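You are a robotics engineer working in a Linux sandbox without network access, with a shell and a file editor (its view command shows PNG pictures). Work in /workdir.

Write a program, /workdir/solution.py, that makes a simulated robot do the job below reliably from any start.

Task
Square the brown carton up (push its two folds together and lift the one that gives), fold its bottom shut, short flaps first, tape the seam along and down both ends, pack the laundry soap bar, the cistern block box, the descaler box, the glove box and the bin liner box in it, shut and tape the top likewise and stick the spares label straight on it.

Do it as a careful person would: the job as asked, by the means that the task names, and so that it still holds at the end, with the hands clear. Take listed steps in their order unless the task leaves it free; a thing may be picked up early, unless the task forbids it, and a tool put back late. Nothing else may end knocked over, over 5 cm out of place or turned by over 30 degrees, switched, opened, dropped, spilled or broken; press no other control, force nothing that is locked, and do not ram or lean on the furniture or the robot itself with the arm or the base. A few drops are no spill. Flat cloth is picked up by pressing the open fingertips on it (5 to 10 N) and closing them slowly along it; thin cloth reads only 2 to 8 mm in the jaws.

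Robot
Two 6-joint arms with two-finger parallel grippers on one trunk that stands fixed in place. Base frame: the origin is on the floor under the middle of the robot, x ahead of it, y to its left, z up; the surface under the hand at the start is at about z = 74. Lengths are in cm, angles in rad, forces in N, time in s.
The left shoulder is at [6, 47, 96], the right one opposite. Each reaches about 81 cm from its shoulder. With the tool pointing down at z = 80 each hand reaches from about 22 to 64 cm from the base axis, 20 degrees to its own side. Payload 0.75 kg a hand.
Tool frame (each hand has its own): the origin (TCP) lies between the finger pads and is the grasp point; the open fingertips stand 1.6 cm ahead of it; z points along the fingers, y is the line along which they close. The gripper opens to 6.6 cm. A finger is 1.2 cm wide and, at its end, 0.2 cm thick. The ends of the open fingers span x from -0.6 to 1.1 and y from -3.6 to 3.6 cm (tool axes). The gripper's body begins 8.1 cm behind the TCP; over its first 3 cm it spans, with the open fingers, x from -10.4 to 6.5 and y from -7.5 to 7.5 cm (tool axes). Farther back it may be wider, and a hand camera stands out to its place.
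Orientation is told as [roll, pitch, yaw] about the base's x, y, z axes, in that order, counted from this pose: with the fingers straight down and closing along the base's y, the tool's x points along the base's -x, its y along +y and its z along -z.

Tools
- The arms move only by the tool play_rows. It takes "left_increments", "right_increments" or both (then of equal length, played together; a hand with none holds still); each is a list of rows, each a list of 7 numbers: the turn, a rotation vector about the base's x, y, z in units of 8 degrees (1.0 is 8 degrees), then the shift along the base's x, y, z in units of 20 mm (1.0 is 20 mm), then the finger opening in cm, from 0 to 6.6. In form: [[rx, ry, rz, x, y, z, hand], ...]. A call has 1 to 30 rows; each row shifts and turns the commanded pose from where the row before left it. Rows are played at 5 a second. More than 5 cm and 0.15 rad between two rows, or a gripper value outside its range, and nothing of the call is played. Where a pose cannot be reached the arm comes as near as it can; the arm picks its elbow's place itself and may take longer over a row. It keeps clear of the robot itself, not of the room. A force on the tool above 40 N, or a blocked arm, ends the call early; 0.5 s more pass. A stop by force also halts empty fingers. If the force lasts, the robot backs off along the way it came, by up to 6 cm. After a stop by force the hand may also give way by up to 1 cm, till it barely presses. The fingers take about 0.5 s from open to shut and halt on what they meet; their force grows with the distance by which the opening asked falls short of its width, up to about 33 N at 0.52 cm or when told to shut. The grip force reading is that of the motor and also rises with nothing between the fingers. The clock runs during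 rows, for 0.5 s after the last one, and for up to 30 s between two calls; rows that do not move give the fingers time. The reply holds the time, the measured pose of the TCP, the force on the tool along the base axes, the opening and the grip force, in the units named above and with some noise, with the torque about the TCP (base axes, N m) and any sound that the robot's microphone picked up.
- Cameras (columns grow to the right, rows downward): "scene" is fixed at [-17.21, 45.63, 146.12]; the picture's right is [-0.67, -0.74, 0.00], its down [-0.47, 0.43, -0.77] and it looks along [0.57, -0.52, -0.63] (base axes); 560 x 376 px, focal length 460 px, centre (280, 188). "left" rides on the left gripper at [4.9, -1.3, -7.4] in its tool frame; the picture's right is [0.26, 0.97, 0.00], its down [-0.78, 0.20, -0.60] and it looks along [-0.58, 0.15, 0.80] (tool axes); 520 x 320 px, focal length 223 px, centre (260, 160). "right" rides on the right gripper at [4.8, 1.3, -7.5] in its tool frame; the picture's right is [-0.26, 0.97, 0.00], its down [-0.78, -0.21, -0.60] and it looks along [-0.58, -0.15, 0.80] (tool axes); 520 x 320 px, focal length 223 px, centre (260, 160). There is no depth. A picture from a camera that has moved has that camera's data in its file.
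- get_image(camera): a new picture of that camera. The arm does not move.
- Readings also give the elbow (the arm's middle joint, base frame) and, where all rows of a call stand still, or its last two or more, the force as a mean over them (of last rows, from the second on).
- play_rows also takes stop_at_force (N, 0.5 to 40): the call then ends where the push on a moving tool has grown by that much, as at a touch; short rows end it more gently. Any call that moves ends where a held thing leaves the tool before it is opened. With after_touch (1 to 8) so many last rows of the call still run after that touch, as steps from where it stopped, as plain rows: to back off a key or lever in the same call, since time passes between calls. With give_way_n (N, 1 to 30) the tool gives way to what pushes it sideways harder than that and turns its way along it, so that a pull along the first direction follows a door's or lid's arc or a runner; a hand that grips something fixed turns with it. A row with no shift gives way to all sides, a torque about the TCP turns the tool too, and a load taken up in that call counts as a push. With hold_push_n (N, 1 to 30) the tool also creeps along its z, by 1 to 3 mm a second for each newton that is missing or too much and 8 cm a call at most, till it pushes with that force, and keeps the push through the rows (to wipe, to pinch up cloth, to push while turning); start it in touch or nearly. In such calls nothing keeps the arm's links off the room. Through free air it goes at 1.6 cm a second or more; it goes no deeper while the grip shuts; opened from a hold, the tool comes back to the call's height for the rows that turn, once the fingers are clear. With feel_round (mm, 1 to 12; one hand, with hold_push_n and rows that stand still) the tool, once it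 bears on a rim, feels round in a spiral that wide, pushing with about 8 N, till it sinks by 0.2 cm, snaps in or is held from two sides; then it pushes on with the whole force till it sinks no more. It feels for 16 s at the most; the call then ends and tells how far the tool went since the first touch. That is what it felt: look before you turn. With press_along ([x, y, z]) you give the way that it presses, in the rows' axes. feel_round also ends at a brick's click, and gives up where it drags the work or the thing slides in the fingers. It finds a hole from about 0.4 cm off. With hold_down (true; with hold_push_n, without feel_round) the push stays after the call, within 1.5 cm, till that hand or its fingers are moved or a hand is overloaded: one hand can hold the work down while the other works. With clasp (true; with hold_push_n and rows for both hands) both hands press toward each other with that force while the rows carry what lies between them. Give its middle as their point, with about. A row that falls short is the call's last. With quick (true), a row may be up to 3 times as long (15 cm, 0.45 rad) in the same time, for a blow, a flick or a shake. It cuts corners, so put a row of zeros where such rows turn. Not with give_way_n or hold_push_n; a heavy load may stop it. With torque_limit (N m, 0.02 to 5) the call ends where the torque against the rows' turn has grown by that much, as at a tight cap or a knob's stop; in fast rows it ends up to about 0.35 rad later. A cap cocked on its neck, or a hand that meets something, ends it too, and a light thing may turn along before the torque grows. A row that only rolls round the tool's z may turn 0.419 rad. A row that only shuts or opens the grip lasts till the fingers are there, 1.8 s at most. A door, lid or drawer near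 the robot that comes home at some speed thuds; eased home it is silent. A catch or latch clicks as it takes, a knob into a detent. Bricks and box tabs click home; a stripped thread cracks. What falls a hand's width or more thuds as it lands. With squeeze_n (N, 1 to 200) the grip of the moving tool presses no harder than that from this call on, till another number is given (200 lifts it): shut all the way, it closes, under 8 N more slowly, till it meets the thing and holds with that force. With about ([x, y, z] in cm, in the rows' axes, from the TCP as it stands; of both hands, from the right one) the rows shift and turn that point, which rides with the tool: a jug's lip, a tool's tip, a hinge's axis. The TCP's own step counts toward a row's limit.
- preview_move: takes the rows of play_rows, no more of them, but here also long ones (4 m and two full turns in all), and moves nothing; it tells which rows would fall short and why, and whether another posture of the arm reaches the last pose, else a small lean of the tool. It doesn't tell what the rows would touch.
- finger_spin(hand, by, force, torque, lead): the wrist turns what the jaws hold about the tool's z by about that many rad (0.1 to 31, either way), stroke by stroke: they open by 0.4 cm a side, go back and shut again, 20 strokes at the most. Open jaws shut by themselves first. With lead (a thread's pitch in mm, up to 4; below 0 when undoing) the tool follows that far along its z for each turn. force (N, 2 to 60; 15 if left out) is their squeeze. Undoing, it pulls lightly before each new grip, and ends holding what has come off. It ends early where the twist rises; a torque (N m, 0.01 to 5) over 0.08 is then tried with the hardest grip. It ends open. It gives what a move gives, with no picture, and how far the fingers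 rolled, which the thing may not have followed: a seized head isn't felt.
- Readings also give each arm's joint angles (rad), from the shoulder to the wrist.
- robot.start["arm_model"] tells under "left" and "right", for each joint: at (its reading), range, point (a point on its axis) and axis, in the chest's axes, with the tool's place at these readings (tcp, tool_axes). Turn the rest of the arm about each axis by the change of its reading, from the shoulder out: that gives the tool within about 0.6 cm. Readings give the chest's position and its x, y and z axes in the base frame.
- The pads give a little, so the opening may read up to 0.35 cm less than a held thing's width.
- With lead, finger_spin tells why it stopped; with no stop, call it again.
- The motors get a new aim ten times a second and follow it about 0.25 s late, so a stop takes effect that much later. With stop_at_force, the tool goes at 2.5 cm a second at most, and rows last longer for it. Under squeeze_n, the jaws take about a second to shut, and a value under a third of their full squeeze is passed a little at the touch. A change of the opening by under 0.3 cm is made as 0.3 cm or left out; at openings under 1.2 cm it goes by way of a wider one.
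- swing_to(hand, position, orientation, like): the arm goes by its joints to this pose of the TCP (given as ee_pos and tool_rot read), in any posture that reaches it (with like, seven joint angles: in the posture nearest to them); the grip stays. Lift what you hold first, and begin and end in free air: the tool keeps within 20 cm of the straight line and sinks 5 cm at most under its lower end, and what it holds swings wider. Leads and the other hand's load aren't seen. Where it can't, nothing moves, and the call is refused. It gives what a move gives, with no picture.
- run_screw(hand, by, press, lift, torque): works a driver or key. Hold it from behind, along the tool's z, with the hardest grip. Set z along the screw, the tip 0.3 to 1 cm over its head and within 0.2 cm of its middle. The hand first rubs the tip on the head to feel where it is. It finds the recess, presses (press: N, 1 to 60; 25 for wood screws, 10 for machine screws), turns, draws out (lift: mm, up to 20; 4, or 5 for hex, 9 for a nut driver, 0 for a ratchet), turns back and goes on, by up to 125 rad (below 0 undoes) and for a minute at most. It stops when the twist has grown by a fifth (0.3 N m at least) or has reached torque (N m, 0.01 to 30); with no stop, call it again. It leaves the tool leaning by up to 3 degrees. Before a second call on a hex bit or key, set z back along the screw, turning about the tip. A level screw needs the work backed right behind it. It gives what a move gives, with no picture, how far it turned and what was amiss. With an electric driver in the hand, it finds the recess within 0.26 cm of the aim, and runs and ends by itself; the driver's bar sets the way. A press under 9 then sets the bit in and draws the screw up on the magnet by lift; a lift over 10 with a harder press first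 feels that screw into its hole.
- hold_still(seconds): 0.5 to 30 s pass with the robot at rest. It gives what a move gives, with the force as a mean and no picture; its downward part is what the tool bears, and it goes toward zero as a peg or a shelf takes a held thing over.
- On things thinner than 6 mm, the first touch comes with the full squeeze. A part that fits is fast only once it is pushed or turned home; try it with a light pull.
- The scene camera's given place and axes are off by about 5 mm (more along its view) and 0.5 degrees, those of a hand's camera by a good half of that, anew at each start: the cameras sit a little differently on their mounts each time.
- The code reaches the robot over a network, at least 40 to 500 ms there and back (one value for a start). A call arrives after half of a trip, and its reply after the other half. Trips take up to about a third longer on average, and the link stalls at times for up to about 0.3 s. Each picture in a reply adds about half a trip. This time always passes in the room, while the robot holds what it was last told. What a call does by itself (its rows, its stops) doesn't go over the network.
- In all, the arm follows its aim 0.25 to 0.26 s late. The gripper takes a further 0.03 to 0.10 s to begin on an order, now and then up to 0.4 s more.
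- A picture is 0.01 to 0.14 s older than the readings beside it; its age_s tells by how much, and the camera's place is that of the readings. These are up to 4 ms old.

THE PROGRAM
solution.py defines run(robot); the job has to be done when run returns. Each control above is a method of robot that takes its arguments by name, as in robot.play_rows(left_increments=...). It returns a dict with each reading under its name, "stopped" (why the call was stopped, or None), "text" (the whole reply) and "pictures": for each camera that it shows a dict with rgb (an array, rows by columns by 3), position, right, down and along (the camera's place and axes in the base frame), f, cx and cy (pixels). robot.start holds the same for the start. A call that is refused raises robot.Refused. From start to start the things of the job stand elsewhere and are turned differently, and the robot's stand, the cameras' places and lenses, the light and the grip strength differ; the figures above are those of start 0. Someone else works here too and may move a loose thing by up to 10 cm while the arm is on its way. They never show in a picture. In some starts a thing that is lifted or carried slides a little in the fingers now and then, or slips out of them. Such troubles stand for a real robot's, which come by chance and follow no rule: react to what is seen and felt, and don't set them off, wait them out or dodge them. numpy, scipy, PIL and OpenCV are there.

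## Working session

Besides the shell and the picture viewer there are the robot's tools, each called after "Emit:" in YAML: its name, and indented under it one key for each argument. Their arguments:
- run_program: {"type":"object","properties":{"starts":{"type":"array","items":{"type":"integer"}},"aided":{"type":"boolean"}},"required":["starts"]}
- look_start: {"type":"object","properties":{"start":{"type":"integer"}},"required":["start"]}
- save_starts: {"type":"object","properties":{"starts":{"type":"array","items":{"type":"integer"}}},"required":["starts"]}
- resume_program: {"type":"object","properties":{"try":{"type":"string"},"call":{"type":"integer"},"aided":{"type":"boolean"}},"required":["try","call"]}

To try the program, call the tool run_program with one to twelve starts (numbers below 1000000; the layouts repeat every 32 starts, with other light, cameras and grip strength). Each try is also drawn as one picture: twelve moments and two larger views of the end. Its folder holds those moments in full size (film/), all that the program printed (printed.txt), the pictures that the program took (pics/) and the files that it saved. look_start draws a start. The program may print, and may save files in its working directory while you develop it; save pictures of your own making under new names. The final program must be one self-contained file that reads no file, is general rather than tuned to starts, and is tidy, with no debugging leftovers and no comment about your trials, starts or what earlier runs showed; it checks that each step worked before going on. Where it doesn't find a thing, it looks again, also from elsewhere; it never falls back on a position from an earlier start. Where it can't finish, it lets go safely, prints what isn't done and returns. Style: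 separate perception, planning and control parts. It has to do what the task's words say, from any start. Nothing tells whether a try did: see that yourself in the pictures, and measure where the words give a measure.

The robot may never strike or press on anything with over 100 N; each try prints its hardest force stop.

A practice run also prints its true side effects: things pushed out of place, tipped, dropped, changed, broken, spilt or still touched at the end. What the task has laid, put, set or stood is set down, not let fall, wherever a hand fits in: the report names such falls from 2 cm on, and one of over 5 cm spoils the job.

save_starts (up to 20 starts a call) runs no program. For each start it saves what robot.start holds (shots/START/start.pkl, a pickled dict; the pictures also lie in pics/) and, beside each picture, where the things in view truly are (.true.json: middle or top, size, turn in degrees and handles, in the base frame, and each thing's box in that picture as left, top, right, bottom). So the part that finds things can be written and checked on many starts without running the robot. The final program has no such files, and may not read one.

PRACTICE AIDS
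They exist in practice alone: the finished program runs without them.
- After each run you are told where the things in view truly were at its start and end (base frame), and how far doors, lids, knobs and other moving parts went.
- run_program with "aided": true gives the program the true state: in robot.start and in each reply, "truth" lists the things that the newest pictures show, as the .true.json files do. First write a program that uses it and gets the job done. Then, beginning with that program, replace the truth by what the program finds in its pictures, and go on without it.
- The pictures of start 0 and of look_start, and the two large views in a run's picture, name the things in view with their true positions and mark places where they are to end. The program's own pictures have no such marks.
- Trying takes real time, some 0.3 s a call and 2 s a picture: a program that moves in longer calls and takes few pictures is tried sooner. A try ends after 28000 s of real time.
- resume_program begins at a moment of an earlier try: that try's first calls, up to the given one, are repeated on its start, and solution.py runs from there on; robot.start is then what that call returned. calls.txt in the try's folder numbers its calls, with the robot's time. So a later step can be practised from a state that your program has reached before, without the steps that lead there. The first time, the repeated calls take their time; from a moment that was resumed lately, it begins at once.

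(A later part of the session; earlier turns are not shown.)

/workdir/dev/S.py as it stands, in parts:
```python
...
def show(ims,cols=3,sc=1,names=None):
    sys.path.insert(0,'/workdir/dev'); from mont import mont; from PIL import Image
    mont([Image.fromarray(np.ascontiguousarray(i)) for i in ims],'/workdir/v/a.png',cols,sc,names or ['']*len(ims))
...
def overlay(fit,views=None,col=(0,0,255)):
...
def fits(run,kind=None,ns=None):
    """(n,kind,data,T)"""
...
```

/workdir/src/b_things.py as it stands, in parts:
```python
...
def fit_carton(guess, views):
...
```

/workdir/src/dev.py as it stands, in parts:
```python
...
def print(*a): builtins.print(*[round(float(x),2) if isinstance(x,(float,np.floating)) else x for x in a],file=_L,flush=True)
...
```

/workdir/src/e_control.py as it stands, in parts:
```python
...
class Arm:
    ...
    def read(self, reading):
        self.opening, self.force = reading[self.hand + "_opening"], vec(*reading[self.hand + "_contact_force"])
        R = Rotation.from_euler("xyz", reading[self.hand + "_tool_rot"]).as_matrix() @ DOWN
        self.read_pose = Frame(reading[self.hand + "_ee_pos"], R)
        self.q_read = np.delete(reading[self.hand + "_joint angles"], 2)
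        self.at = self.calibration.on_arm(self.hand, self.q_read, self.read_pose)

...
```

```bash
cd /workdir; cat src/d_plan.py
```

```text
# ======================================================================
# Planning: the hands' paths at the carton
# ======================================================================

def chained(stages):
    """Stages of keys, each beginning with the last key of the one before."""
    before = [[]] + [keys[-1:] for keys in stages.values()]
    return {stage: last + keys for last, (stage, keys) in zip(before, stages.items())}


def sliding_paths(flat, goal):
    """By hand, just over the flat carton: one stroke of fingertips toward the goal. One hand shifts it, two turn it."""
    turn = np.clip(wrap(goal.yaw - flat.yaw), -45, 45) * (np.linalg.norm(goal.p - flat.p) < 3)
    hands, apart = (HANDS, 11) if abs(turn) > 5 else (("right",), 0)

    def pose_at(hand, part):
        tips = upright(*flat.p + part * (goal.p - flat.p), (part - 0.5) * turn).out(apart * SIDE[hand] + 2 * Z)
        outward = unit((tips - shoulder(hand)) * (1, 1, 0))
        R = tool_axes(0.15 * outward - Z, -outward)
        return Pose(tips - TIP * R[:, 2], R, OPEN)
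    paths = sweep_both(pose_at, [(0,), (1,)], 0.7, 0.05)
    return {hand: paths[hand] for hand in hands}


def dragged(path, height):
    """A path at another height, which first stands still for the pressure to grow."""
    return [pose._replace(p=vec(*pose.p[:2], height)) for pose in path[:1] * 4 + path]


Folds = namedtuple("Folds", "x y z yaw opening slant left right skew grip left_depth right_depth squeeze gap",
                   defaults=(0, -70, -70, 0, OPEN, 0.25, 0.1, 0, 0))


def incline(angle, sign=1):
    return vec(sign * cosd(angle), 0, sind(angle))


def folded_tube(*key):
    """The carton seen as a four-sided tube: its frame, and half of a long and of a short wall in it.

    x, y is the tube's middle, z the height of its lowest edge and yaw the way from the left
    fold to the right one. Its walls stand at `opening` to each other, the lower long one at `slant`.
    """
    k = Folds(*key)
    long, short = 12.1 * incline(k.slant), 8.6 * incline(k.slant + k.opening)
    return upright(k.x, k.y, k.z + 0.4 + short[2] - long[2], k.yaw), long, short


def tube_points(*key):
    tube, long, short = folded_tube(*key)
    return tube.out(span((-1, -1, -1.06), (1, 1, 1)).surface(0.4) @ (long, short, FLAT_SIZE[1] / 2 * Y))


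def fold_pose(hand, *key):
    """A hand with its lower fingertip at one of the tube's two folds.

    `left` and `right` tell how steeply the hands point, the depths how far past the folds their fingertips reach.
    """
    k, inward, (tube, long, short) = Folds(*key), SIDE[hand][1], folded_tube(*key)
    slope, depth, skew = (k.left, k.left_depth, k.skew) if hand == "left" else (k.right, k.right_depth, 0)
    z, across = incline(slope, inward), inward * unit(long + short)
    tips = -inward * (long + short) - k.gap * across + depth * z + k.grip / 2 * incline(slope + 90, inward)
    R = tool_axes(z, -Y) @ rot(Y, -skew)
    return tube.pose(Pose(tips - TIP * R[:, 2], R, k.grip, k.squeeze * across))


def fold_distance(key):
    return 2 * np.linalg.norm(sum(folded_tube(*key)[1:]))


def squaring_keys(flat, bed, skew):
    """By stages, from above the flat carton to the squared tube, lying on a long wall at `bed`."""
    def lying(opening, shift=0.0, **more):
        middle = flat.out((8.6 * (cosd(opening) - 1) + shift) * X)
        return Folds(*middle, flat.yaw, opening, skew=skew)._replace(**more)
    apart = lying(2, gap=1.2)
    ajar = lying(40, 2, left=-48, right=-72, squeeze=4, left_depth=0.3)
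    caught = lying(52, 6, slant=-8, left=-36, right=-55, grip=3, squeeze=3.5, left_depth=0.1)
    raised = caught._replace(z=caught.z + 1, opening=58, slant=-14, left=-33, right=-48, grip=2)
    lifted = Folds(*bed.p + Z, bed.yaw, 70, -25, -15, -35, grip=2, left_depth=0.1, squeeze=3.5)
    square = lifted._replace(opening=95, slant=-36, left=0, right=-30, grip=1.5, squeeze=3)
    bent = square._replace(opening=138, slant=-46, left=5, squeeze=2)
    tipped = square._replace(z=bed.p[2], opening=98, slant=-12, left=-30, right=-50, grip=0)
    down = tipped._replace(opening=82, slant=0, left=-48, right=-60, squeeze=0)
    return chained({
        "reach": [apart._replace(z=apart.z + 9), apart._replace(z=apart.z + 1.5)],
        "lower": [apart._replace(left_depth=-0.2, right_depth=0.4)],
        "ready": [apart],
        "meet": [lying(2), lying(2, squeeze=3)],
        "prise": [lying(3, squeeze=11), lying(12, left=-67, right=-72, squeeze=10), lying(22, left=-59, right=-74, squeeze=6.5)],
        "bend": [ajar, caught, raised, lifted, square, bent],
        "lay": [square._replace(opening=108, z=bed.p[2], grip=0), tipped, down],
        "leave": [down._replace(gap=3, z=down.z + 2.5), down._replace(gap=5, z=down.z + 14)]})


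def carry_pose(x, y, z, yaw, roll, pitch, lean, along):
    """The right hand pinching a long flap of the tube whose middle is at x, y, z; at roll 90 it lies, that flap on top."""
    R = rot(Y, -lean) @ DOWN
    tips = vec(along, -HALF_WIDTH, WALL / 2 + FLAP - 3.4)
    return Frame((x, y, z), rot(Z, yaw) @ rot(Y, pitch) @ rot(X, -roll)).pose(Pose(tips - TIP * R[:, 2], R, 0))


def lying_tube(bed):
    return Carton(bed.p + (HALF_WIDTH + 0.2) * Z, rot(Z, bed.yaw + 180) @ rot(X, -90), FLAP + 0.2)


def upturned(place):
    return Carton(place.p + (WALL / 2 + FLAP + 0.1) * Z, place.R, FLAP + 0.1)


def on_end(place):
    return Carton(place.p + (HALF_LENGTH + 0.2) * Z, place.R @ rot(Y, -90), 0.3)


def on_bottom(place):
    return Carton(place.p + (WALL / 2 + 0.15) * Z, place.R, 0.15)


def footing(carton, point=(0, 0, 0)):
    """The place on the table under a point of the carton, turned as its long walls are."""
    along = carton.R[:, 0] - carton.R[2, 0] * carton.R[:, 2]
    return upright(*carton.out(point)[:2], TABLE, heading(along))


def standing_up(bed, goal, lean):
    """From the tube lying on its bed to the tube on end at the goal."""
    yaw, over = bed.yaw % 180, bed.p + 23 * Z
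    keys = [(*bed.p + 9 * Z, yaw, 90), (*bed.p + 14 * Z, yaw, 85), (*over, yaw - 10, 45), (*over, yaw - 45, 5),
            (*goal.p + 23 * Z, goal.yaw, 0), (*goal.p + (WALL / 2 + FLAP + 0.2) * Z, goal.yaw, 0)]
    return sweep(carry_pose, [(*key, 0, lean, 0) for key in keys])


def short_flap_paths(carton, end, most):
    """By stages: pinch the near (-1) or far (1) flap, bend it in by `most`, and let it spring back.

    The fingers open only when the flap is nearly level: a flap that is merely pushed shoves the light carton along.
    """
    outward, first = end * np.cross(carton.across, Z), 25 * (end > 0)

    def along(angle):
        return Z * cosd(angle) - outward * sind(angle)

    def pose_at(radius, angle, lean, grip):
        z = carton.across * sind(14) - along(lean) * cosd(14)
        outer_tip = end * HALF_LENGTH * X + radius * along(angle) + 2 * carton.across
        return carton.rim.pose(Pose(outer_tip - TIP * z - along(lean - 90) * grip / 2, tool_axes(z, -carton.across), grip))
    over = sweep(pose_at, [(6, 0, first, 0), (6, first, first, 0), (6, 58, 55, 0), (6, 74, 53, 0), (6, 94, 47, 1.3),
                           (5.8, 100, 28, 3), (5.5, 105, 5, OPEN), (5.5, most, 3, OPEN)], 0.6)
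    back = sweep(pose_at, [(5.5, angle, 3, OPEN) for angle in (most, 90, 55)])
    return {"reach": descent(over[0]._replace(grip=4 + first / 10), 7), "over": over,
            "back": back + descent(back[-1], 7)[::-1]}


def wedge_paths(carton):
    """By stages: the right hand's open fingers go into the gap between the short flaps, which holds both down."""
    def pose_at(height, grip, along):
        z = rot(X, -4) @ -Z
        return carton.rim.pose(Pose(vec(along, -5.3, height) - TIP * z, tool_axes(z, Y), grip))
    stages = chained({"reach": [(11, OPEN, 0), (4, OPEN, 0)], "in": [(-2.5, OPEN, 0)], "out": [(0, 3, 0), (4, 3, 3), (12, 3, 3)]})
    return {stage: sweep(pose_at, keys) for stage, keys in stages.items()}


def long_flap_pose(hand, along, radius, angle, slope, sole, grip, down=0.0, push=0.0):
    """Carton frame: a hand from its side, on that side's long flap by the point `sole` cm behind its lower fingertip."""
    side = SIDE[hand]
    z = -side * cosd(slope) - Z * sind(slope)
    up = Z * cosd(slope) - side * sind(slope)
    touch = X * along + side * (HALF_WIDTH - radius * sind(angle)) + Z * (0.2 + radius * cosd(angle) + 0.2 * sind(angle))
    return Pose(touch + (sole - TIP) * z + (grip / 2 + 0.2 + 0.47 * sole) * up, tool_axes(z, X), grip,
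                -down * Z - push * side)


def long_flap_keys(hand, begun):
    """By stages, for a flap that is folded in by `begun`.

    The flap is drawn over by its edge under some pressure, which keeps the light carton from sliding.
    A finger that slid on the flap would drag the carton, so it changes its hold only above the sprung-back flap.
    """
    def by_edge(angle, down=0):
        return 8.3, angle, 26, 2.5, OPEN, down

    def by_tip(angle, down=0, radius=5.5):
        return radius, angle, 40, 0, 2, down
    clear = (9.5, 32, 40, 0, 2)
    drawn = [(8.3, 0, 10, 2.5, 2), (8.3, 0, 10, 2.5, 2, 10), (8.3, 10, 10, 2.5, 2, 10, 2), (8.3, 25, 12, 2.5, 2, 6, 1),
             (8.3, 42, 15, 2.5, 2, 4), (8.3, 58, 20, 2.5, 2, 3)]
    stages = {
        "draw": [(12, 0, 10, 2.5, 2)] + [key for key in drawn if key[1] > min(begun, 55) - 15],
        "crease": [(8.3, 58, 20, 2.5, 2, 3), (8.3, 70, 26, 2.5, 2, 2), by_edge(82, 2), by_edge(90, 6)],
        "hold": [by_edge(90, 6), by_edge(38), clear, by_tip(35), by_tip(90), by_tip(90, 6)],
        "both": [by_tip(90, 6), by_tip(35), clear, by_edge(38), by_edge(90), by_edge(90, 7)],
        "aside": [by_edge(90, 7), by_edge(65), (4, 40, 30, 0, 0), (3.5, 90, 30, 0, 0), (3.5, 90, 30, 0, 0, 9)]}
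    along = -7.5 if hand == "left" else 6.0
    return {stage: [(along, *key, 0, 0)[:8] for key in keys] for stage, keys in stages.items()}


def long_flap_path(carton, hand, *stages):
    keys = [key for stage in stages for key in long_flap_keys(hand, carton.flaps[2 + (hand == "left")])[stage]]
    return [carton.rim.pose(pose) for pose in sweep(partial(long_flap_pose, hand), keys)]


def clasp_pose(hand, x, y, z, yaw, roll, gap, squeeze):
    """Both open fingertips on the long wall of the hand's side. Their pads grip it only end on."""
    side = SIDE[hand]
    R = tool_axes(-side, rot(Y, roll) @ -Z)
    return upright(x, y, z, yaw).pose(Pose(side * (HALF_WIDTH + 0.2 + gap + TIP), R, OPEN, -squeeze * side))


def tipping_keys(tube, rest):
    """By stages, from the carton on its top flaps to the carton on its far end wall at `rest`."""
    start, end = tube.out((-4.5, 0, -3.5)), rest.out((WALL / 2 - 3.5, 0, HALF_LENGTH + 4.7))
    return chained({
        "reach": [(*start + 8 * Z, tube.yaw, 0, 2.5, 0), (*start, tube.yaw, 0, 1.2, 0)],
        "lift": [(*start, tube.yaw, 0, 0, 0), (*start, tube.yaw, 0, 0, 9), (*start + 9 * Z, tube.yaw, 0, 0, 9)],
        "turn": [(*end + 9 * Z, rest.yaw, 90, 0, 9)],
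        "lower": [(*end, rest.yaw, 90, 0, 9), (*end, rest.yaw, 90, 0, 0), (*end, rest.yaw, 90, 4, 0)]})


def righting(rest, goal):
    """From the carton on its end wall to the carton on its bottom at the goal."""
    middle = on_end(rest).p
    keys = [(*middle, rest.yaw, -90), (*middle + 5 * Z, rest.yaw, -85), (*(middle + goal.p) / 2 + 11 * Z, rest.yaw, -45),
            (*goal.p + 13 * Z + 2 * X, goal.yaw, -10), (*goal.p + 10 * Z, goal.yaw, 0),
            (*goal.p + (WALL / 2 + 0.7) * Z, goal.yaw, 0)]
    return sweep(carry_pose, [(*key[:4], 0, key[4], -8, 3) for key in keys])


def dragging(carton, goal):
    """The standing carton slid along the table to the goal."""
    ends = [(*place.p[:2], carton.p[2] + rise, place.yaw) for place, rise in ((carton, 0.35), (goal, 0.45))]
    return sweep(carry_pose, [(*end, 0, 0, 0, 4) for end in ends], 0.5)


# ======================================================================
# Planning: the things to be packed
# ======================================================================

# Each thing's place on the carton's floor, how far ahead of its middle it is gripped, and how the hand
# tilts toward the robot and leans to the left so that the gripper's body fits between the flaps.
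Slot = namedtuple("Slot", "x y ahead tilt lean")
SLOTS = dict(zip(ITEMS, (Slot(6.0, -4.8, -1.0, 28, 25), Slot(-5.8, -5.5, 1.5, 0, 25), Slot(6.8, 0.5, -1.2, 33, 0),
                         Slot(-5.6, 5.3, 1.3, 0, -25), Slot(-4.6, 0.0, 0.6, 0, 0))))
BITE = 1.9


def item_reach(item, ahead, tilt, turn):
    """Down to where the fingers stand on either side of a thing that lies flat."""
    R = item.R @ rot(Z, turn)
    tool = R @ rot(Y, -tilt) @ DOWN
    return advance(Pose(item.p + R @ vec(ahead, 0, item.size[2] / 2 - BITE) - TIP * tool[:, 2], tool, OPEN))


def packing_pose(x, tilt, y, height, lean, grip):
    """Carton frame, on the table: the fingertips at a place in the open carton."""
    R = rot(X, -lean) @ rot(Y, -tilt) @ DOWN
    return Pose(vec(x, y, height) - TIP * R[:, 2], R, grip)


def packing_paths(floor, name):
    """By stages: in over the flap on the hand's side, down until the thing's lower edge is on the floor, and out."""
    slot, ((_, width, height), hand, _) = SLOTS[name], ITEMS[name]
    side, free = SIDE[hand][1], width + 0.9
    low = 0.8 + (height - BITE) * cosd(slot.lean) + width / 2 * abs(sind(slot.lean))
    way = [(side * y, z, side * 25) for y, z in ((-1, 25), (-2, 18.5), (-4.3, 15.5), (-4.3, 11))] + [(slot.y, 7.5, slot.lean)]
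    stages = {"in": [(*key, 0) for key in way], "down": [(*way[-1], 0), (slot.y, low, slot.lean, 0)],
              "out": [(*key, free) for key in [(slot.y, low, slot.lean)] + way[::-1]]}
    return {stage: [floor.pose(pose) for pose in sweep(partial(packing_pose, slot.x + slot.ahead, slot.tilt), keys)]
            for stage, keys in stages.items()}


# ======================================================================
# Planning: the tape gun
# ======================================================================

ROLLER, NOSE, GUN_WEIGHT = vec(16.2, -3.3, 0), vec(17.2, -3.3, -2.9), 3.5
GUN_BODY = np.vstack([block.surface() for block in World.BULK[GUN]])
GUN_GRASP = Pose(vec(-1.7, 0, -0.5), tool_axes(rot(Y, -15) @ -Z, X), 0.0)
GUN_IN_TOOL = Frame(*GUN_GRASP[:2]).inverse


def holding(gun, held, push=np.zeros(3)):
    """The tool's pose that puts the gun, which lies at `held` in the tool's frame, at `gun`."""
    R = gun.R @ held.R.T
    return Pose(gun.p - R @ held.p, R, 0.0, push)


def tipped(gun, pitch, back, rise=0.0):
    """The lying gun tipped up on its nose, which is drawn back."""
    level, R = upright(*gun.p, gun.yaw), rot(Y, pitch)
    return level.frame(Frame(NOSE + (-back, 0, rise) - R @ NOSE, R @ level.R.T @ gun.R))


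def gun_raising(gun, held):
    """From lying to steep, with the nose on the table: a level gun would swivel in the jaws."""
    keys = [(0, 0), (52, 9.5 + np.clip(gun.p[0] - 36, 0, 16))]
    return sweep(lambda *key: holding(tipped(gun, *key), held), keys, 0.8, 0.05)


def gun_hoisting(gun, along, turn, back):
    """From lying to dangling from fingers that hold it lightly near the end of its handle."""
    def pose_at(*key):
        p = tipped(gun, *key).out(along * X)
        outward = (p - shoulder("right")) * (1, 1, 0)
        lean = np.interp(np.linalg.norm(outward), (33, 58), (0, 40)) * unit(outward) @ gun.R[:, 0]
        R = rot(Z, gun.yaw) @ rot(Y, -lean) @ rot(Z, turn) @ DOWN
        return Pose(p - 0.3 * R[:, 2], R, 0.0)
    return sweep(pose_at, [(0, 0, 0), (88, back, 0), (88, back, 7)], 1.2)


def gun_turned(gun, angle):
    R = rot(Z, angle) @ gun.R
    return Frame(gun.out(HUB) - R @ HUB, R)


def gun_turn(gun):
    """By how much the lying gun is to be turned about its roll for the wrist to take it in the right posture."""
    def fits(angle):
        path = gun_raising(gun_turned(gun, angle), GUN_IN_TOOL)[::3]
        return any(q[5] > 0 for q in entries("right", path)) and ease("right", path) > 0.04
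    least = next(filter(fits, sorted(range(-180, 180, 2), key=abs)), 0)
    return least + 5 * np.sign(least)


def gun_turning(gun, angle):
    grasp = Pose(vec(-3, 0, 0.5), DOWN, 0.0)
    return sweep(lambda a: gun_turned(gun, a).pose(grasp), [(0,), (angle,)], 0.5, 0.05)


def gun_swing():
    """Joint angles by which the hanging gun goes round the outside to the taping posture."""
    poses = [tool_axes(rot(Z, a) @ X, -Z) for a in (-100, 60)]
    return [next(q for q in postures("right", Pose(vec(34, -42, 113) + HAND_LENGTH * R[:, 2], R, 0)) if q[3] < 0)
            for R in poses]


Roll = namedtuple("Roll", "along height lean push_along push_up aside twist swivel", defaults=(0,) * 5)


def roller_pose(held, *key):
    """Carton frame: the gun with its roller at a place by the seam, its handle leaning toward the robot."""
    k = Roll(*key)
    R = rot(Z, k.twist) @ rot(Y, 90 - k.lean) @ rot(X, 90)
    return holding(Frame(vec(k.along, k.aside, k.height) - R @ ROLLER, R), slid(held, k.swivel), vec(k.push_along, 0, k.push_up))


def taping_keys(rim, held, lean, aside):
    """By stages: up the far end wall, along the seam toward the robot, and down the near end wall at `lean`.

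    The roller clears each corner unloaded, because it would climb back over the edge under the push.
    The gun is twisted a little against the carton where the arm would else be stretched or its wrist straight.
    Rolling flat on the top, it is swivelled back to how it was gripped.
    """
    end, top, swivel = 13.5, 1.6, np.degrees(to_rotvec(GUN_IN_TOOL.R @ held.R.T)[1])
    stages = {
        "reach": [(16, 4.5, 10), (15.5, -2, 3), (14.8, -4, 3)],
        "far end": [(end, -4, 0), (end, -4, 0, -6, 0), (end, -2.5, 0, -6, 1), (end, 0, 0, -6, 1), (end, 0.3, 0, 0, 1)],
        "far half": [(end, 2.3, 0, 0, 3), (12, 2.8, 0, -1, 2), (11.7, top, 0, 0, -8), (7, top, -8, -1, -8), (1, top, -8, -1, -8)],
        "near half": [(-3, top, 8, -1, -9), (-10.4, top, 11, -1, -9)],
        "corner": [(-10.8, top, 25, 0, -2), (-11.5, top, lean, 0, -1), (-14.3, 1.2, lean), (-14.3, -0.8, lean)],
        "near end": [(-end, -0.8, lean, 0, -1), (-end, -0.8, lean, 5, -1), (-end, -3.7, lean, 5, -1), (-end, -3.7, lean)],
        "cut": [(-16.5, -3.5, lean), (-18, 9, lean)]}

    def fitted(key, stage):
        twist = np.interp(key.along, (-11.5, -10.8, 1, 12), (0, max(0, 3 - rim.yaw), 0, min(0, -3 - rim.yaw)))
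        return key._replace(aside=aside.get(stage, 0), twist=twist, swivel=swivel * (key.along < 5))
    return chained({stage: [fitted(Roll(*key), stage) for key in keys] for stage, keys in stages.items()})


def taping_return(keys, stage):
    """From the end of a stage back over the carton to the beginning."""
    last = keys[stage][-1]
    passed = [key for key in (*keys["corner"][2:0:-1], keys["near half"][1], keys["reach"][0]) if key.along > last.along]
    return [key._replace(height=max(3.5, key.height), twist=1.5 * key.twist, push_along=0, push_up=0, swivel=last.swivel)
            for key in (last, *passed)]


def taping_path(rim, held, keys):
    return [rim.pose(pose) for pose in sweep(partial(roller_pose, held), keys, 0.4, 0.05)]


# ======================================================================
# Planning: the label
# ======================================================================

LABEL_BITE = 1.3


def label_pose(ahead, height, slope, grip, down):
    """Label frame, x away from the robot: the fingers over and under the label's near end."""
    z = X * cosd(slope) - Z * sind(slope)
    return Pose(vec(LABEL_BITE - LABEL_LENGTH / 2 + ahead, 0, height) - TIP * z, tool_axes(z, -Y), grip, -down * Z)


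LABEL_IN_TOOL = Frame(*label_pose(0, 9, 25, 0, 0)[:2]).inverse.frame(Frame((-0.3, 0, 7), rot(Y, 48)))


def label_paths(label):
    """By stages: take the label that lies at a frame, or lay it there."""
    stages = {"reach": [(-4, 5, 18, 2.5), (-4, 1.5, 18, 2.5), (0, 0, 18, 2.5)],
              "peel": [(0, 0, 18, 0), (-1, 1, 18, 0), (-2, 3, 18, 0), (-3, 6, 18, 0), (-3, 12, 18, 0)],
              "lay": [(0, 9, 25, 0), (0, 0.7, 25, 0)],
              "leave": [(0, 1, 25, 1.5), (-4, 1.3, 25, 1.5), (-4.5, 1.3, 32, 0)],
              "hold": [(-4.5, 0.3, 32, 0), (-4.5, 0.3, 32, 0, 9)]}
    return {stage: [label.pose(pose) for pose in sweep(label_pose, [(*key, 0)[:5] for key in keys], 0.7)]
            for stage, keys in stages.items()}


def rubbing_pose(x, y, height, down):
    """Label frame: the right hand's shut fingertips on the label, leaning so that they glide on it."""
    R = rot(X, 28) @ rot(Z, -90) @ DOWN
    return Pose(vec(x, y, height + 0.3) - TIP * R[:, 2], R, 0, -down * Z)


def rubbing_paths(label):
    """By stages: tack the label's far half while its near end is still held, then rub all of it down."""
    def rubbed(*spots):
        return [(x, y, 0, 5) for x, y in spots]
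    stages = chained({
        "tack": [(4, -6, 8, 0), (4, 0, 3, 0), (4, 0, 0, 0), *rubbed((4, 0), (2, 0))],
        "rub": [*rubbed((-5.2, 0), (-5.2, 2.7), (5.2, 2.7), (5.2, -2.7), (-5.2, -2.7)), (-5.2, -2.7, 0, 0), (-4, -5, 6, 0)]})
    return {stage: [label.pose(pose) for pose in sweep(rubbing_pose, keys, 0.6)] for stage, keys in stages.items()}


# ======================================================================
# Planning: places to look from
# ======================================================================

def camera_mount(hand):
    """A hand camera's frame in its tool's frame."""
    s = SIDE[hand][1]
    return Frame((4.83, -1.33 * s, -7.45), tool_axes(vec(-0.58, 0.15 * s, 0.8), vec(0.26 * s, 0.97, 0)))


def gaze(hand, eye, target, spin=0.0):
    """The tool's pose from which its camera, at `eye`, has the target clear of the fingers."""
    along, mount = unit(vec(*target) - eye), camera_mount(hand)
    ahead = unit((eye - shoulder(hand)) * (1, 1, 0)) + Z
    R = tool_axes(along, rot(along, spin) @ -ahead) @ tool_axes(mount.R @ vec(0, -0.3, 1), X).T
    return Pose(eye - R @ mount.p, R, OPEN)


def overhead_poses(hand, target):
    """Poses that look down on a place from either side, the steepest first."""
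    inward = unit((shoulder(hand) - target) * (1, 1, 0))
    return [gaze(hand, target + height * Z + back * rot(Z, aside) @ inward, target)
            for height, back in ((22, 10), (32, 11), (22, 16), (22, 22), (32, 22)) for aside in (45, -45)]


def look_in_poses(rim):
    """Poses from which the right hand's camera sees all of the open carton's floor."""
    return [gaze("right", rim.out((x, -5, height)), rim.out(-8 * Z)) for height in (23, 27) for x in (-4, -8)]


def end_poses(rim, end):
    """Poses from which the right hand's camera sees the near (-1) or far (1) end wall."""
    eyes = (((21, -12, 9), -120), ((21, -17, 9), -80)) if end > 0 else (((-24, -12, 8), 0), ((-22, -8, 11), 0))
    return [gaze("right", rim.out(eye), rim.out((end * HALF_LENGTH, 0, -5)), spin) for eye, spin in eyes]


def watch_poses(hand, target):
    """Two poses that see the whole carton from the hand's side and are out of the other hand's way."""
    return [gaze(hand, vec(x, target[1], 110) + 32 * SIDE[hand], target) for x in (46, 26)]


def survey_poses(hand):
    """Looks over the hand's half of the table, in postures that differ in every joint."""
    mirror = vec(1, SIDE[hand][1], 1)
    return [gaze(hand, mirror * eye, mirror * target, mirror[1] * spin) for eye, target, spin in (
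        ((42, 56, 108), (36, 52, 74), -20), ((34, 46, 106), (42, 38, 74), 0), ((48, 42, 104), (42, 30, 74), 70),
        ((32, 28, 108), (42, 28, 74), -60), ((43, 22, 104), (44, 24, 74), 0), ((38, 22, 104), (32, 18, 74), 30),
        ((30, 12, 106), (42, 14, 74), 40), ((34, 20, 100), (60, -10 * mirror[1], 84), -40),
        ((42, 8, 100), (64, -15 * mirror[1], 84), 50), ((44, 32, 100), (42, -5, 78), 0),
        ((28, 36, 98), (55, 15, 78), 80))]
```

```bash
cd /workdir; cat src/dev.py dev/S.py dev/v dev/q.py
```

```text
# ---- dev ----
import builtins, pickle, time, sys, io, base64, zlib, functools
np.set_printoptions(precision=2,suppress=True,linewidth=200)
_L=open('log.txt','w')
def print(*a): builtins.print(*[round(float(x),2) if isinstance(x,(float,np.floating)) else x for x in a],file=_L,flush=True)
def dbg(*a): print('   .',_spy.n,*a)
_S=open('replies.pkl','wb'); _K=open('states.pkl','wb'); _F=open('fits.pkl','wb')
class _P(pickle.Pickler):
    def persistent_id(s,o):
        if isinstance(o,type) and o.__module__==Frame.__module__: return o.__name__
        if isinstance(o,Spy): return '_spy'
class _U(pickle.Unpickler):
    def persistent_load(s,n): return globals()[n]
def _dumps(o): f=io.BytesIO(); _P(f).dump(o); return zlib.compress(f.getvalue(),1)
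View.__getstate__=lambda v:{**v.__dict__,'known':{},'hsv':None,'rgb':None}
class Spy:
    def __init__(s,r):
        global _spy; _spy=s; s.r=r; s.start=r.start; s.Refused=r.Refused; s.T={}; s.n=FROM; s.np=0; s.job=None; s.note(r.start)
    def save(s): pickle.dump((s.n,_dumps((s.job,s.T))),_K); _K.flush()
    def note(s,o):
        s.new={t['name']:dict(t,n=s.n) for t in o.get('truth') or []}; s.T.update(s.new)
        pickle.dump({k:v for k,v in o.items() if k!='pictures'},_S); _S.flush()
    def __getattr__(s,k):
        def f(**kw):
            o=getattr(s.r,k)(**kw); s.n+=1; s.note(o); s.np+=k=='get_image'
            if k!='get_image':
                e=[l[:200] for l in o['text'].split('\n') if l and not l.startswith(('left_','right_','chest','clock','left joints','right joints','stops so')) and 'squeeze' not in l and set(l.replace(',','').split())-{'heard:','rip','snap'}]
                if e: print('  !',s.n,e)
            return o
        return f
def pic(*cams):
    return [_spy.job.eyes.view(c) for c in cams or ('scene',)]
def fr(f): return None if f is None else f'({f.p[0]:.1f} {f.p[1]:.1f} {f.yaw:.0f})'
def true_of(name):
    T=_spy.T
    if name in ITEMS and name in T: return upright(*T[name]['centre'],T[name]['yaw'])
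    if name==FLAT: t=T['brown carton inside']; R=rot(Z,t['yaw']); return Frame(vec(*t['top'][:2],74)+R@vec(8.5,4.8,0),R)
    if name==GUN and 'red tape gun' in T: g=T['red tape gun']; R=rot(Z,g['yaw'])@rot(X,180*(g['tilt']>170)); return Frame(g['handles'][0]+R@vec(7.25,0,0),R)
    if name==LABEL and 'spares label' in T: t=T['spares label']; return upright(*t['centre'],t['yaw']+90)
def err(name,f):
    t=true_of(name)
    return '' if t is None or f is None else f'e({f.p[0]-t.p[0]:.1f} {f.p[1]-t.p[1]:.1f} {wrap(f.yaw-t.yaw):.0f})'
def hinges():
    return ' '.join(''.join(w[0] for w in n.split()[2:4])+f"{t['now']:.0f}" for n,t in sorted(_spy.T.items(),key=lambda a:a[0].split()[3:]+a[0].split()) if 'now' in t and abs(t['now'])>2.5 and 'right wall' not in n and 'back wall' not in n)
def carton_true():
    g=lambda n:_spy.T.get('brown carton'+n); P=[p for p in ((g(''),g(' back wall')),(g(' left wall'),g(' right wall'))) if None not in p]
    if P: a,b=max(P,key=lambda p:min(p[0]['n'],p[1]['n'])); return (vec(*a['centre'])+b['centre'])/2
def _wrap(cls,name,before=None,after=None):
    f=getattr(cls,name) if cls else globals()[name]
    @functools.wraps(f)
    def g(*a,**k):
        if before: before(*a,**k)
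        o=f(*a,**k)
        if after: after(o,*a,**k)
        return o
    setattr(cls,name,g) if cls else globals().__setitem__(name,g)
def _step(name):
    def before(s,*a,**k): _spy.save(); print(_spy.n,name,*[x[:7] if isinstance(x,str) else x for x in a if isinstance(x,(str,int,float,np.number))])
    _wrap(Job,name,before)
for _n in STEPS:
    if hasattr(Job,_n): _step(_n)
def _rec(kind,*data): pickle.dump((_spy.n,kind,_dumps((data,_spy.T,_spy.job.eyes.white))),_F); _F.flush()
_wrap(Body,'picture',after=lambda v,*a:setattr(v,'k',_spy.np))
def _found(o,s,name,*a,**k):
    t=true_of(name)
    if t is not None and not alike(Frame((*o.p[:2],t.p[2]),o.R),t,.8,3) or VERB or name==FLAT: print('   f',_spy.n,name[:7],fr(o),err(name,o))
_wrap(Eyes,'find',after=_found)
def _finder(name,f):
    def g(views):
        o=f(views); _rec(name,views,o)
        if o is None: print('   none',_spy.n,name,len(views))
        return o
    return g
Eyes.FINDERS={n:_finder(n,f) for n,f in Eyes.FINDERS.items()}
_wrap(Eyes,'survey',after=lambda o,s:print('  ',*[n[:3]+fr(f)+err(n,f) for n,f in s.world.things.items() if n not in (FEEDER,*ITEMS)]))
def _carton(o,guess,views):
    _rec('carton',views,o,guess); t=carton_true()
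    print('   c',_spy.n,len(views),*(('none',t) if o is None else (fr(footing(o)),f'sh{o.shear:.0f}',o.flaps.round().astype(int),'' if t is None else f'e{(o.p-t).round(1)} y{_spy.T["brown carton"]["yaw"]}')),hinges())
_wrap(None,'find_carton',after=_carton)
def _held(o,shape,tool,held,views,*a):
    _rec('held',views,o,tool,held)
    if o is None or not alike(o,held,1.,8) or VERB: print('   h',_spy.n,o and ((o.p-held.p).round(1),round(np.degrees(to_rotvec(o.R@held.R.T)[1]))))
_wrap(None,'find_held',after=_held)
_wrap(Job,'roll',after=lambda o,s,rim,k:print('   r',_spy.n,k[-1][0],o,'snap'*s.body.heard.count('snap'),rim.into(s.arm['right'].at.out(s.arm['right'].contact)).round(1),true_roller().round(1)))
def _near(o,shape,frame,views):
    n=next((k for k,f in SHAPES.items() if f is shape),'?'); _rec('near '+n,views,o,frame); t=true_of(n)
    if o is None or t is not None and not alike(Frame((*o.p[:2],t.p[2]),o.R),t,.7,3) or VERB: print('   g',_spy.n,n[:7],err(n,frame),'->',o and err(n,o))
_wrap(None,'find_near',after=_near)
def _wf(o,s,k,**kw): k[-1].squeeze>=3 and print('   w',_spy.n,f"{k[-1].opening} a{o:.2f} h{_spy.T['brown carton left wall']['now']}",*[f"{a.give[2]:.2f}" for a in s.arm.values()])
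_wrap(Job,'work_folds',after=_wf)
_fl=find_label
def find_label(views,*a):
    o=_fl(views,*a); _rec('stuck',views,o); print('   L',fr(o),err(LABEL,o)); return o
def inside():
    F=upright(*carton_true()[:2],74,wrap(_spy.T['brown carton']['yaw'],180))
    return ' '.join(f"{n[:3]}{F.into(t['centre']).round(1)}{wrap(t['yaw']-F.yaw,180):.0f}"+(f"t{t['tilt']}" if t['tilt'] else '') for n,t in _spy.T.items() if n in ITEMS and np.abs(F.into(t['centre'])[:2]).max()<12)
_wrap(Job,'pack',after=lambda *a:print('   in',inside()))
_wrap(None,'area_inside',after=lambda o,c,col,v:(_rec('inside',[v],c),2<o<15 and print('   none? area',_spy.n,o)))
def _tails(o,s):
    c=s.world.things[CARTON]; V=sum((s.eyes.tour('right',end_poses(c.rim,e),1) for e in (1,-1)),[]); _rec('tails',V,c)
_wrap(Job,'return_gun',after=_tails)
def job(robot):
    r=Spy(robot)
    r.job=N=Job(r)
    if STATE:
        r.job,r.T=_U(io.BytesIO(zlib.decompress(base64.b64decode(STATE)))).load(); O=r.job
        for o,n in ((O,N),(O.body,N.body),(O.eyes,N.eyes),(O.world,N.world),*((O.arm[h],N.arm[h]) for h in HANDS)): o.__dict__={**n.__dict__,**o.__dict__}
    return r.job
def true_rim():
    T=_spy.T; f,b=T['brown carton'],T['brown carton back wall']; return upright(*(vec(*f['centre'])+b['centre'])/2+5.3*Z,wrap(f['yaw'],180))
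def true_roller():
    rim=true_rim(); t=_spy.T['red tape gun']; c,h=vec(*t['centre']),vec(*t['handles'][0]); n=-rim.R[:,1]
    u=rot(n,-np.degrees(np.arctan2(1.8,9.3)))@unit(c-h); n=unit(n-u*(n@u)); return rim.into(Frame(h+7.25*u,np.column_stack([u,np.cross(n,u),n])).out(ROLLER))
import glob,pickle,time,sys,json,os
exec(''.join(open(f).read() for f in sorted(glob.glob('/workdir/src/[a-f]*_*.py'))))
np.set_printoptions(precision=2,suppress=True,linewidth=200)
def things(n):
    T={}
    for c in ('left','right','scene'): T.update({t['name']:t for t in json.load(open(f'/workdir/shots/{n}/pics/000_{c}.true.json'))['things']})
    return T
def flat_of(n):
    t=things(n)['brown carton inside']; R=rot(Z,t['yaw']); return Frame(vec(*t['top'][:2],74)+R@vec(8.5,4.8,0),R)
def replies(run):
    f=open(sorted(glob.glob(f'/workdir/runs/{run}*'))[-1]+'/replies.pkl','rb'); Rs=[]
    try:
        while 1: Rs.append({**(Rs[-1] if Rs else {}),**pickle.load(f)})
    except EOFError: return Rs
def cal10():
    C=Calibration(); C.offset={'right':np.radians([-.99,-.12,.15,3.49,-.5,-.76]),'left':np.radians([-1.54,-.11,-.39,4.38,2.31,-3.63])}; C.foot={'right':vec(-.09,-.36,.03),'left':vec(.37,.17,-.05)}; return C
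def run_view(run,name,C=None):
    from PIL import Image
    f=sorted(glob.glob(f'/workdir/runs/{run}*'))[-1]+'/pics/'+name; j=json.load(open(f+'.json')); j['rgb']=np.array(Image.open(f+'.png').convert('RGB')); cam=name.split('_')[1]; q=None
    if cam!='scene':
        def d(r):
            R=Rotation.from_euler('xyz',r[cam+'_tool_rot']).as_matrix()@DOWN; return np.linalg.norm(R@camera_mount(cam).p+r[cam+'_ee_pos']-j['position'])
        q=np.delete(min(replies(run),key=d)[cam+'_joint angles'],2)
    v=View(cam,j,q); return C.correct(v) if C else v
def rectify(v,o,u,w,nu,nw,s=20):
    g=np.mgrid[0:nw*s,0:nu*s]/s; P=o+g[1][...,None]*u+g[0][...,None]*w; m=v.project(P).astype(np.float32); return cv2.remap(v.rgb,m[...,0],m[...,1],cv2.INTER_LINEAR)
def show(ims,cols=3,sc=1,names=None):
    sys.path.insert(0,'/workdir/dev'); from mont import mont; from PIL import Image
    mont([Image.fromarray(np.ascontiguousarray(i)) for i in ims],'/workdir/v/a.png',cols,sc,names or ['']*len(ims))
COL={'laundry soap bar':(230,200,0),'cistern block box':(0,80,220),'descaler box':(0,160,60),'glove box':(240,100,160),'bin liner box':(130,60,190),'label feeder':(60,60,60),'spares label':(170,170,170),'red tape gun':(220,0,0)}
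def blocks_of(n):
    T=things(n); B={k:Block(t['centre'],rot(Z,t['yaw']),t['size']) for k,t in T.items() if 'tilt' in t and 'brown carton' not in k}
    if 'label feeder' not in B and 'spares label' in B: l=B['spares label']; B['label feeder']=Block(l.out((0,2.5,-3.75)),l.R,(12,11.8,7.5))
    return B
def top_map(B,s=3):
    im=np.full((70*s,130*s,3),255,np.uint8); px=lambda P:np.round(np.c_[(55-P[:,1])*s,(85-P[:,0])*s]).astype(np.int32)
    for x in range(20,85,10): cv2.line(im,(0,(85-x)*s),(130*s,(85-x)*s),(225,225,225) if x!=40 else (190,190,190))
    for y in range(-70,55,10): cv2.line(im,((55-y)*s,0),((55-y)*s,70*s),(225,225,225) if y else (190,190,190))
    for k,b in B.items():
        P=px(b.out(np.array([(1,1,0),(1,-1,0),(-1,-1,0),(-1,1,0)])*b.size/2))
        cv2.fillPoly(im,[P],COL[k]) if k in COL else cv2.polylines(im,[P],True,(150,90,30) if 'flat' in k else (0,0,0))
    return im,px
class W0:
    table=74
    def __init__(s,n): s.things=blocks_of(n)
def start_views(n):
    s=pickle.load(open(f'/workdir/shots/{n}/start.pkl','rb'))
    return {c:View(c,p,None if c=='scene' else np.delete(s[c+'_joint angles'],2)) for c,p in s['pictures'].items()}
def survey(s):
    """calibrated survey views, truth, calibration, track points"""
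    f=sorted(glob.glob(f'/workdir/runs/*_start{s}/views.pkl'))[-1]; D,T=pickle.load(open(f,'rb')); V=[View(n,p,q) for n,q,p in D]
    hid={h:finger_mask([v for v in V if v.name==h]) for h in HANDS}
    if not os.path.exists(f+'.cal'):
        t=time.time(); C,n,tr,miss=calibrate(V,hid); print(s,n,'t',round(time.time()-t,1),'median miss',np.median(miss).round(2),np.bincount(tr.owner[miss<1]))
        for h in HANDS: print('  ',h,np.degrees(C.offset[h]),C.foot[h],C.mount[h].p)
        pickle.dump(({k:(m.p,m.R) for k,m in C.mount.items()},C.foot,C.offset,tr.points[np.unique(tr.track[miss<1])]),open(f+'.cal','wb'))
    m,foot,off,pts=pickle.load(open(f+'.cal','rb')); C=Calibration(); C.mount={k:Frame(*a) for k,a in m.items()}; C.foot,C.offset=foot,off
    for v in V: v.hidden=hid.get(v.name)
    return [C.correct(v) for v in V],T,C,pts
SURV=sorted({int(f.split('start')[1].split('/')[0]) for f in glob.glob('/workdir/runs/*/views.pkl')})
def balanced(V):
    W={c:table_colour([v for v in V if v.name==c]) for c in {v.name for v in V}}
    return [v.balance(W[v.name]) for v in V]
def true_frames(T):
    F={n:Block(T[n]['centre'],rot(Z,T[n]['yaw']),T[n]['size']) for n in ITEMS}
    t=T['brown carton inside']; R=rot(Z,t['yaw']); F['flat']=Frame(vec(*t['top'][:2],74)+R@vec(8.5,4.8,0),R)
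    t=T['red tape gun']; R=rot(Z,t['yaw']); F['gun']=Frame(t['handles'][0]+R@vec(7.25,0,0),R)
    t=T['spares label']; F['label']=upright(*t['centre'],t['yaw']+90); return F
def overlay(fit,views=None,col=(0,0,255)):
    ims=[]
    for v in views or fit.views:
        im=v.rgb.copy()
        for c,O in fit.shape(v.p,*fit.values).items():
            for o in O:
                if v.into(o)[:,2].min()>1: cv2.polylines(im,[cv2.convexHull(np.int32(16*v.project(o)))],True,col,1,cv2.LINE_AA,4)
        ims.append(im if v.name=='scene' else im[::-1,::-1])
    return ims
def world_of(n):
    d=pickle.load(open('/workdir/dev/lay.pkl','rb'))[n]; w=World(); g=list(d['gun']); g[3]=g[3] if abs(g[3])<25 else 8
    L=upright(*d['leaf'][:2],74,d['leaf'][2]).frame(Frame((-10,0,0),rot(Y,30))).block(span((0,-23,-1),(10,23,31)))
    w.things={FLAT:upright(*d['flat']),GUN:upright(*g),LEAFLET:L,FEEDER:upright(*d['label']),LABEL:upright(*d['label']),**{k:Block(c,rot(Z,y),ITEMS[k].size) for k,(c,y) in d['items'].items()}}
    ys=[f.p[1] for f in w.things.values()]; w.outline=cv2.convexHull(np.float32([(x,y) for x in (21,90) for y in (min(ys)-9,max(max(ys)+6,48))])); return w
def world_map(w,extra=(),s=3):
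    im=np.full((75*s,135*s,3),255,np.uint8); px=lambda P:np.round(np.c_[(58-P[:,1])*s,(85-P[:,0])*s]).astype(np.int32)
    for P,c in extra:
        for p in px(P[P[:,2]<78.5]): cv2.circle(im,p.tolist(),0,c)
    for k in w.things:
        for b in w.bulk(k):
            H=cv2.convexHull(px(b.surface(50))); cv2.fillPoly(im,[H],COL[k]) if k in COL else cv2.polylines(im,[H],True,(150,90,30) if k==FLAT else (200,0,0) if k==GUN else (0,0,0))
    return im
def why(w,x): return f'[f{x.freedom:.2f} h{x.headroom:.1f} '+' '.join(f'{k[:7]}{x.gap(B):.1f}' for k,B in [('plat',[PLATFORM])]+[(k,w.bulk(k)) for k in w.things if k not in x.ignore] if x.gap(B)<1.3)+']'
def hh(hand,path,other,opose):
    """least gap between two arms"""
    qo=max(postures(other,opose),key=lambda q:q[4]); c,r=body_balls(other,qo,opose.grip); g=[]
    for q0 in entries(hand,path):
        g.append(round(min((cdist(a,c)-r-b[:,None]).min() for a,b in (body_balls(hand,q,p.grip) for q,p in zip(track(hand,path,q0),path))),1))
    return g
import io,zlib
class _U(pickle.Unpickler):
    def persistent_load(s,n): return globals().get(n)
def rundir(run): return sorted(glob.glob(f'/workdir/runs/{run}*'))[-1]
def fits(run,kind=None,ns=None):
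    """(n,kind,data,T)"""
    from PIL import Image
    d=rundir(run); P=sorted([x for x in glob.glob(d+'/pics/*.png') if '/000_' not in x],key=lambda x:int(os.path.basename(x).split('_')[0])); f=open(d+'/fits.pkl','rb'); g=[l for l in open(d+'/calls.txt')][-(len(replies(run))-1):]; P=P[-sum('get_image' in l for l in g):]
    try:
        while 1:
            n,k,b=pickle.load(f)
            if (kind and not (k in kind if not isinstance(kind,str) else k.startswith(kind))) or (ns and n not in ns): continue
            data,T,W=_U(io.BytesIO(zlib.decompress(b))).load()
            for v in data[0]:
                assert v.name in P[v.k-1],(v.name,P[v.k-1]); v.rgb=np.array(Image.open(P[v.k-1]).convert('RGB')); v.balance(W[v.name])
            yield n,k,data,T
    except EOFError: pass
def state(run,k):
    f=open(rundir(run)+'/states.pkl','rb')
    while 1:
        n,s=pickle.load(f)
        if n==k: return _U(io.BytesIO(zlib.decompress(s))).load()
def ev(v,c):
    e=np.dstack([np.uint8(127+127*v.evidence(c))]*3); return e if v.name=='scene' else e[::-1,::-1]
def tape_map(V,T,s=8):
    """unrolled strip: near wall | top | far wall, from the best view of each"""
    f,b=T['brown carton'],T['brown carton back wall']; rim=upright(*(vec(*f['centre'])+b['centre'])/2+5.5*Z,wrap(f['yaw'],180)); ims=[]
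    for o,u,n,L in (((-12.35,6,-10),Z,-X,10),((-12.5,6,0),X,Z,25),((12.35,6,0),-Z,X,10)):
        c=rim.out(vec(*o)+u*L/2-6*Y); v=max(V,key=lambda v:unit(v.p-c)@(rim.R@n)); ims+=[rectify(v,rim.out(o),rim.R@u,-rim.R[:,1],L,12,s),np.zeros((12*s,2,3),np.uint8)]
    return np.hstack(ims)
#!/usr/bin/env python3
"""v [cols] [scale] [slice] : montage of the pictures of the newest run (hand pictures turned upright)"""
import sys,glob,os,json
sys.path.insert(0,'/workdir/dev')
from mont import mont
from PIL import Image
run=os.environ.get('RUN')
run=sorted(glob.glob(f'/workdir/runs/{run}*'))[-1] if run else max(glob.glob('/workdir/runs/*'),key=lambda d:int(os.path.basename(d).split('_')[0]))
f=sorted([x for x in glob.glob(run+'/pics/*.png') if '/000_' not in x],key=lambda x:int(os.path.basename(x).split('_')[0]))
cols=int(sys.argv[1]) if len(sys.argv)>1 else 3; sc=float(sys.argv[2]) if len(sys.argv)>2 else 1
if len(sys.argv)>3:
    a=sys.argv[3]
    if ':' in a: f=eval('f['+a+']')
    elif a.isalpha(): f=[x for x in f if a in os.path.basename(x)]
    elif '-' in a: lo,hi=map(int,a.split('-')); f=[x for x in f if lo<=int(os.path.basename(x).split('_')[0])<=hi]
    else: f=[x for x in f if int(os.path.basename(x).split('_')[0]) in eval('['+a+']')]
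ims=[]
for x in f:
    i=Image.open(x).convert('RGB')
    j=x[:-4]+'.json'
    if os.path.exists(j) and json.load(open(j))['down'][2]>0: i=i.rotate(180)
    ims.append(i)
print(run,len(f))
mont(ims,'/workdir/v/a.png',cols,sc,[os.path.basename(x) for x in f])
exec(open('/workdir/dev/S.py').read())
run=sys.argv[1]; R=replies(run); off=int(open(rundir(run)+'/log.txt').readline().split()[0])
for n in range(int(sys.argv[2]),int(sys.argv[3])+1):
    r=R[n-off]; T={t['name'][13:]:t for t in r.get('truth') or []}
    print(n,*[f"{h[0]}{vec(*r[h+'_ee_pos']).round(1)} F{vec(*r[h+'_contact_force']).round().astype(int)} o{r[h+'_opening']:.1f}" for h in HANDS],*[''.join(w[0] for w in k.split()[:2])+f"{t['now']:.0f}" for k,t in T.items() if 'now' in t and abs(t['now'])>1.5 and k not in('right wall','back wall')],*[f"{k[:1]}{T[k]['centre']}" for k in ('','back wall') if k in T][:1])
```

```bash
cd /workdir; export OMP_NUM_THREADS=1; ls -d runs/127*; cat > /tmp/a.py <<'E'
exec(open('/workdir/dev/S.py').read())
for n,k,(V,o,G),T in fits('127_*start46','carton',[285]):
    ims=[]
    for g in G:
        f,c=fit_carton(g,V); print(n,len(V),f.score,f.support,f.values)
        ims+=overlay(f)
    show(ims,5,0.55)
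E
ls runs | tail -12; python3 /tmp/a.py
```

```text
runs/127_start32
runs/127_start34
runs/127_start35
runs/127_start36
runs/127_start37
runs/127_start40
runs/127_start41
runs/127_start43
runs/127_start45
runs/127_start46
125_start38
126_start38
127_start32
127_start34
127_start35
127_start36
127_start37
127_start40
127_start41
127_start43
127_start45
127_start46
285 5 101103.58 0.9830582061519004 [-0.61  0.01  3.55  1.1   1.98  3.5 ]
285 5 101198.555 0.955657163349471 [ -2.07  -0.31  -0.4   -1.8   33.05 110.55]
```

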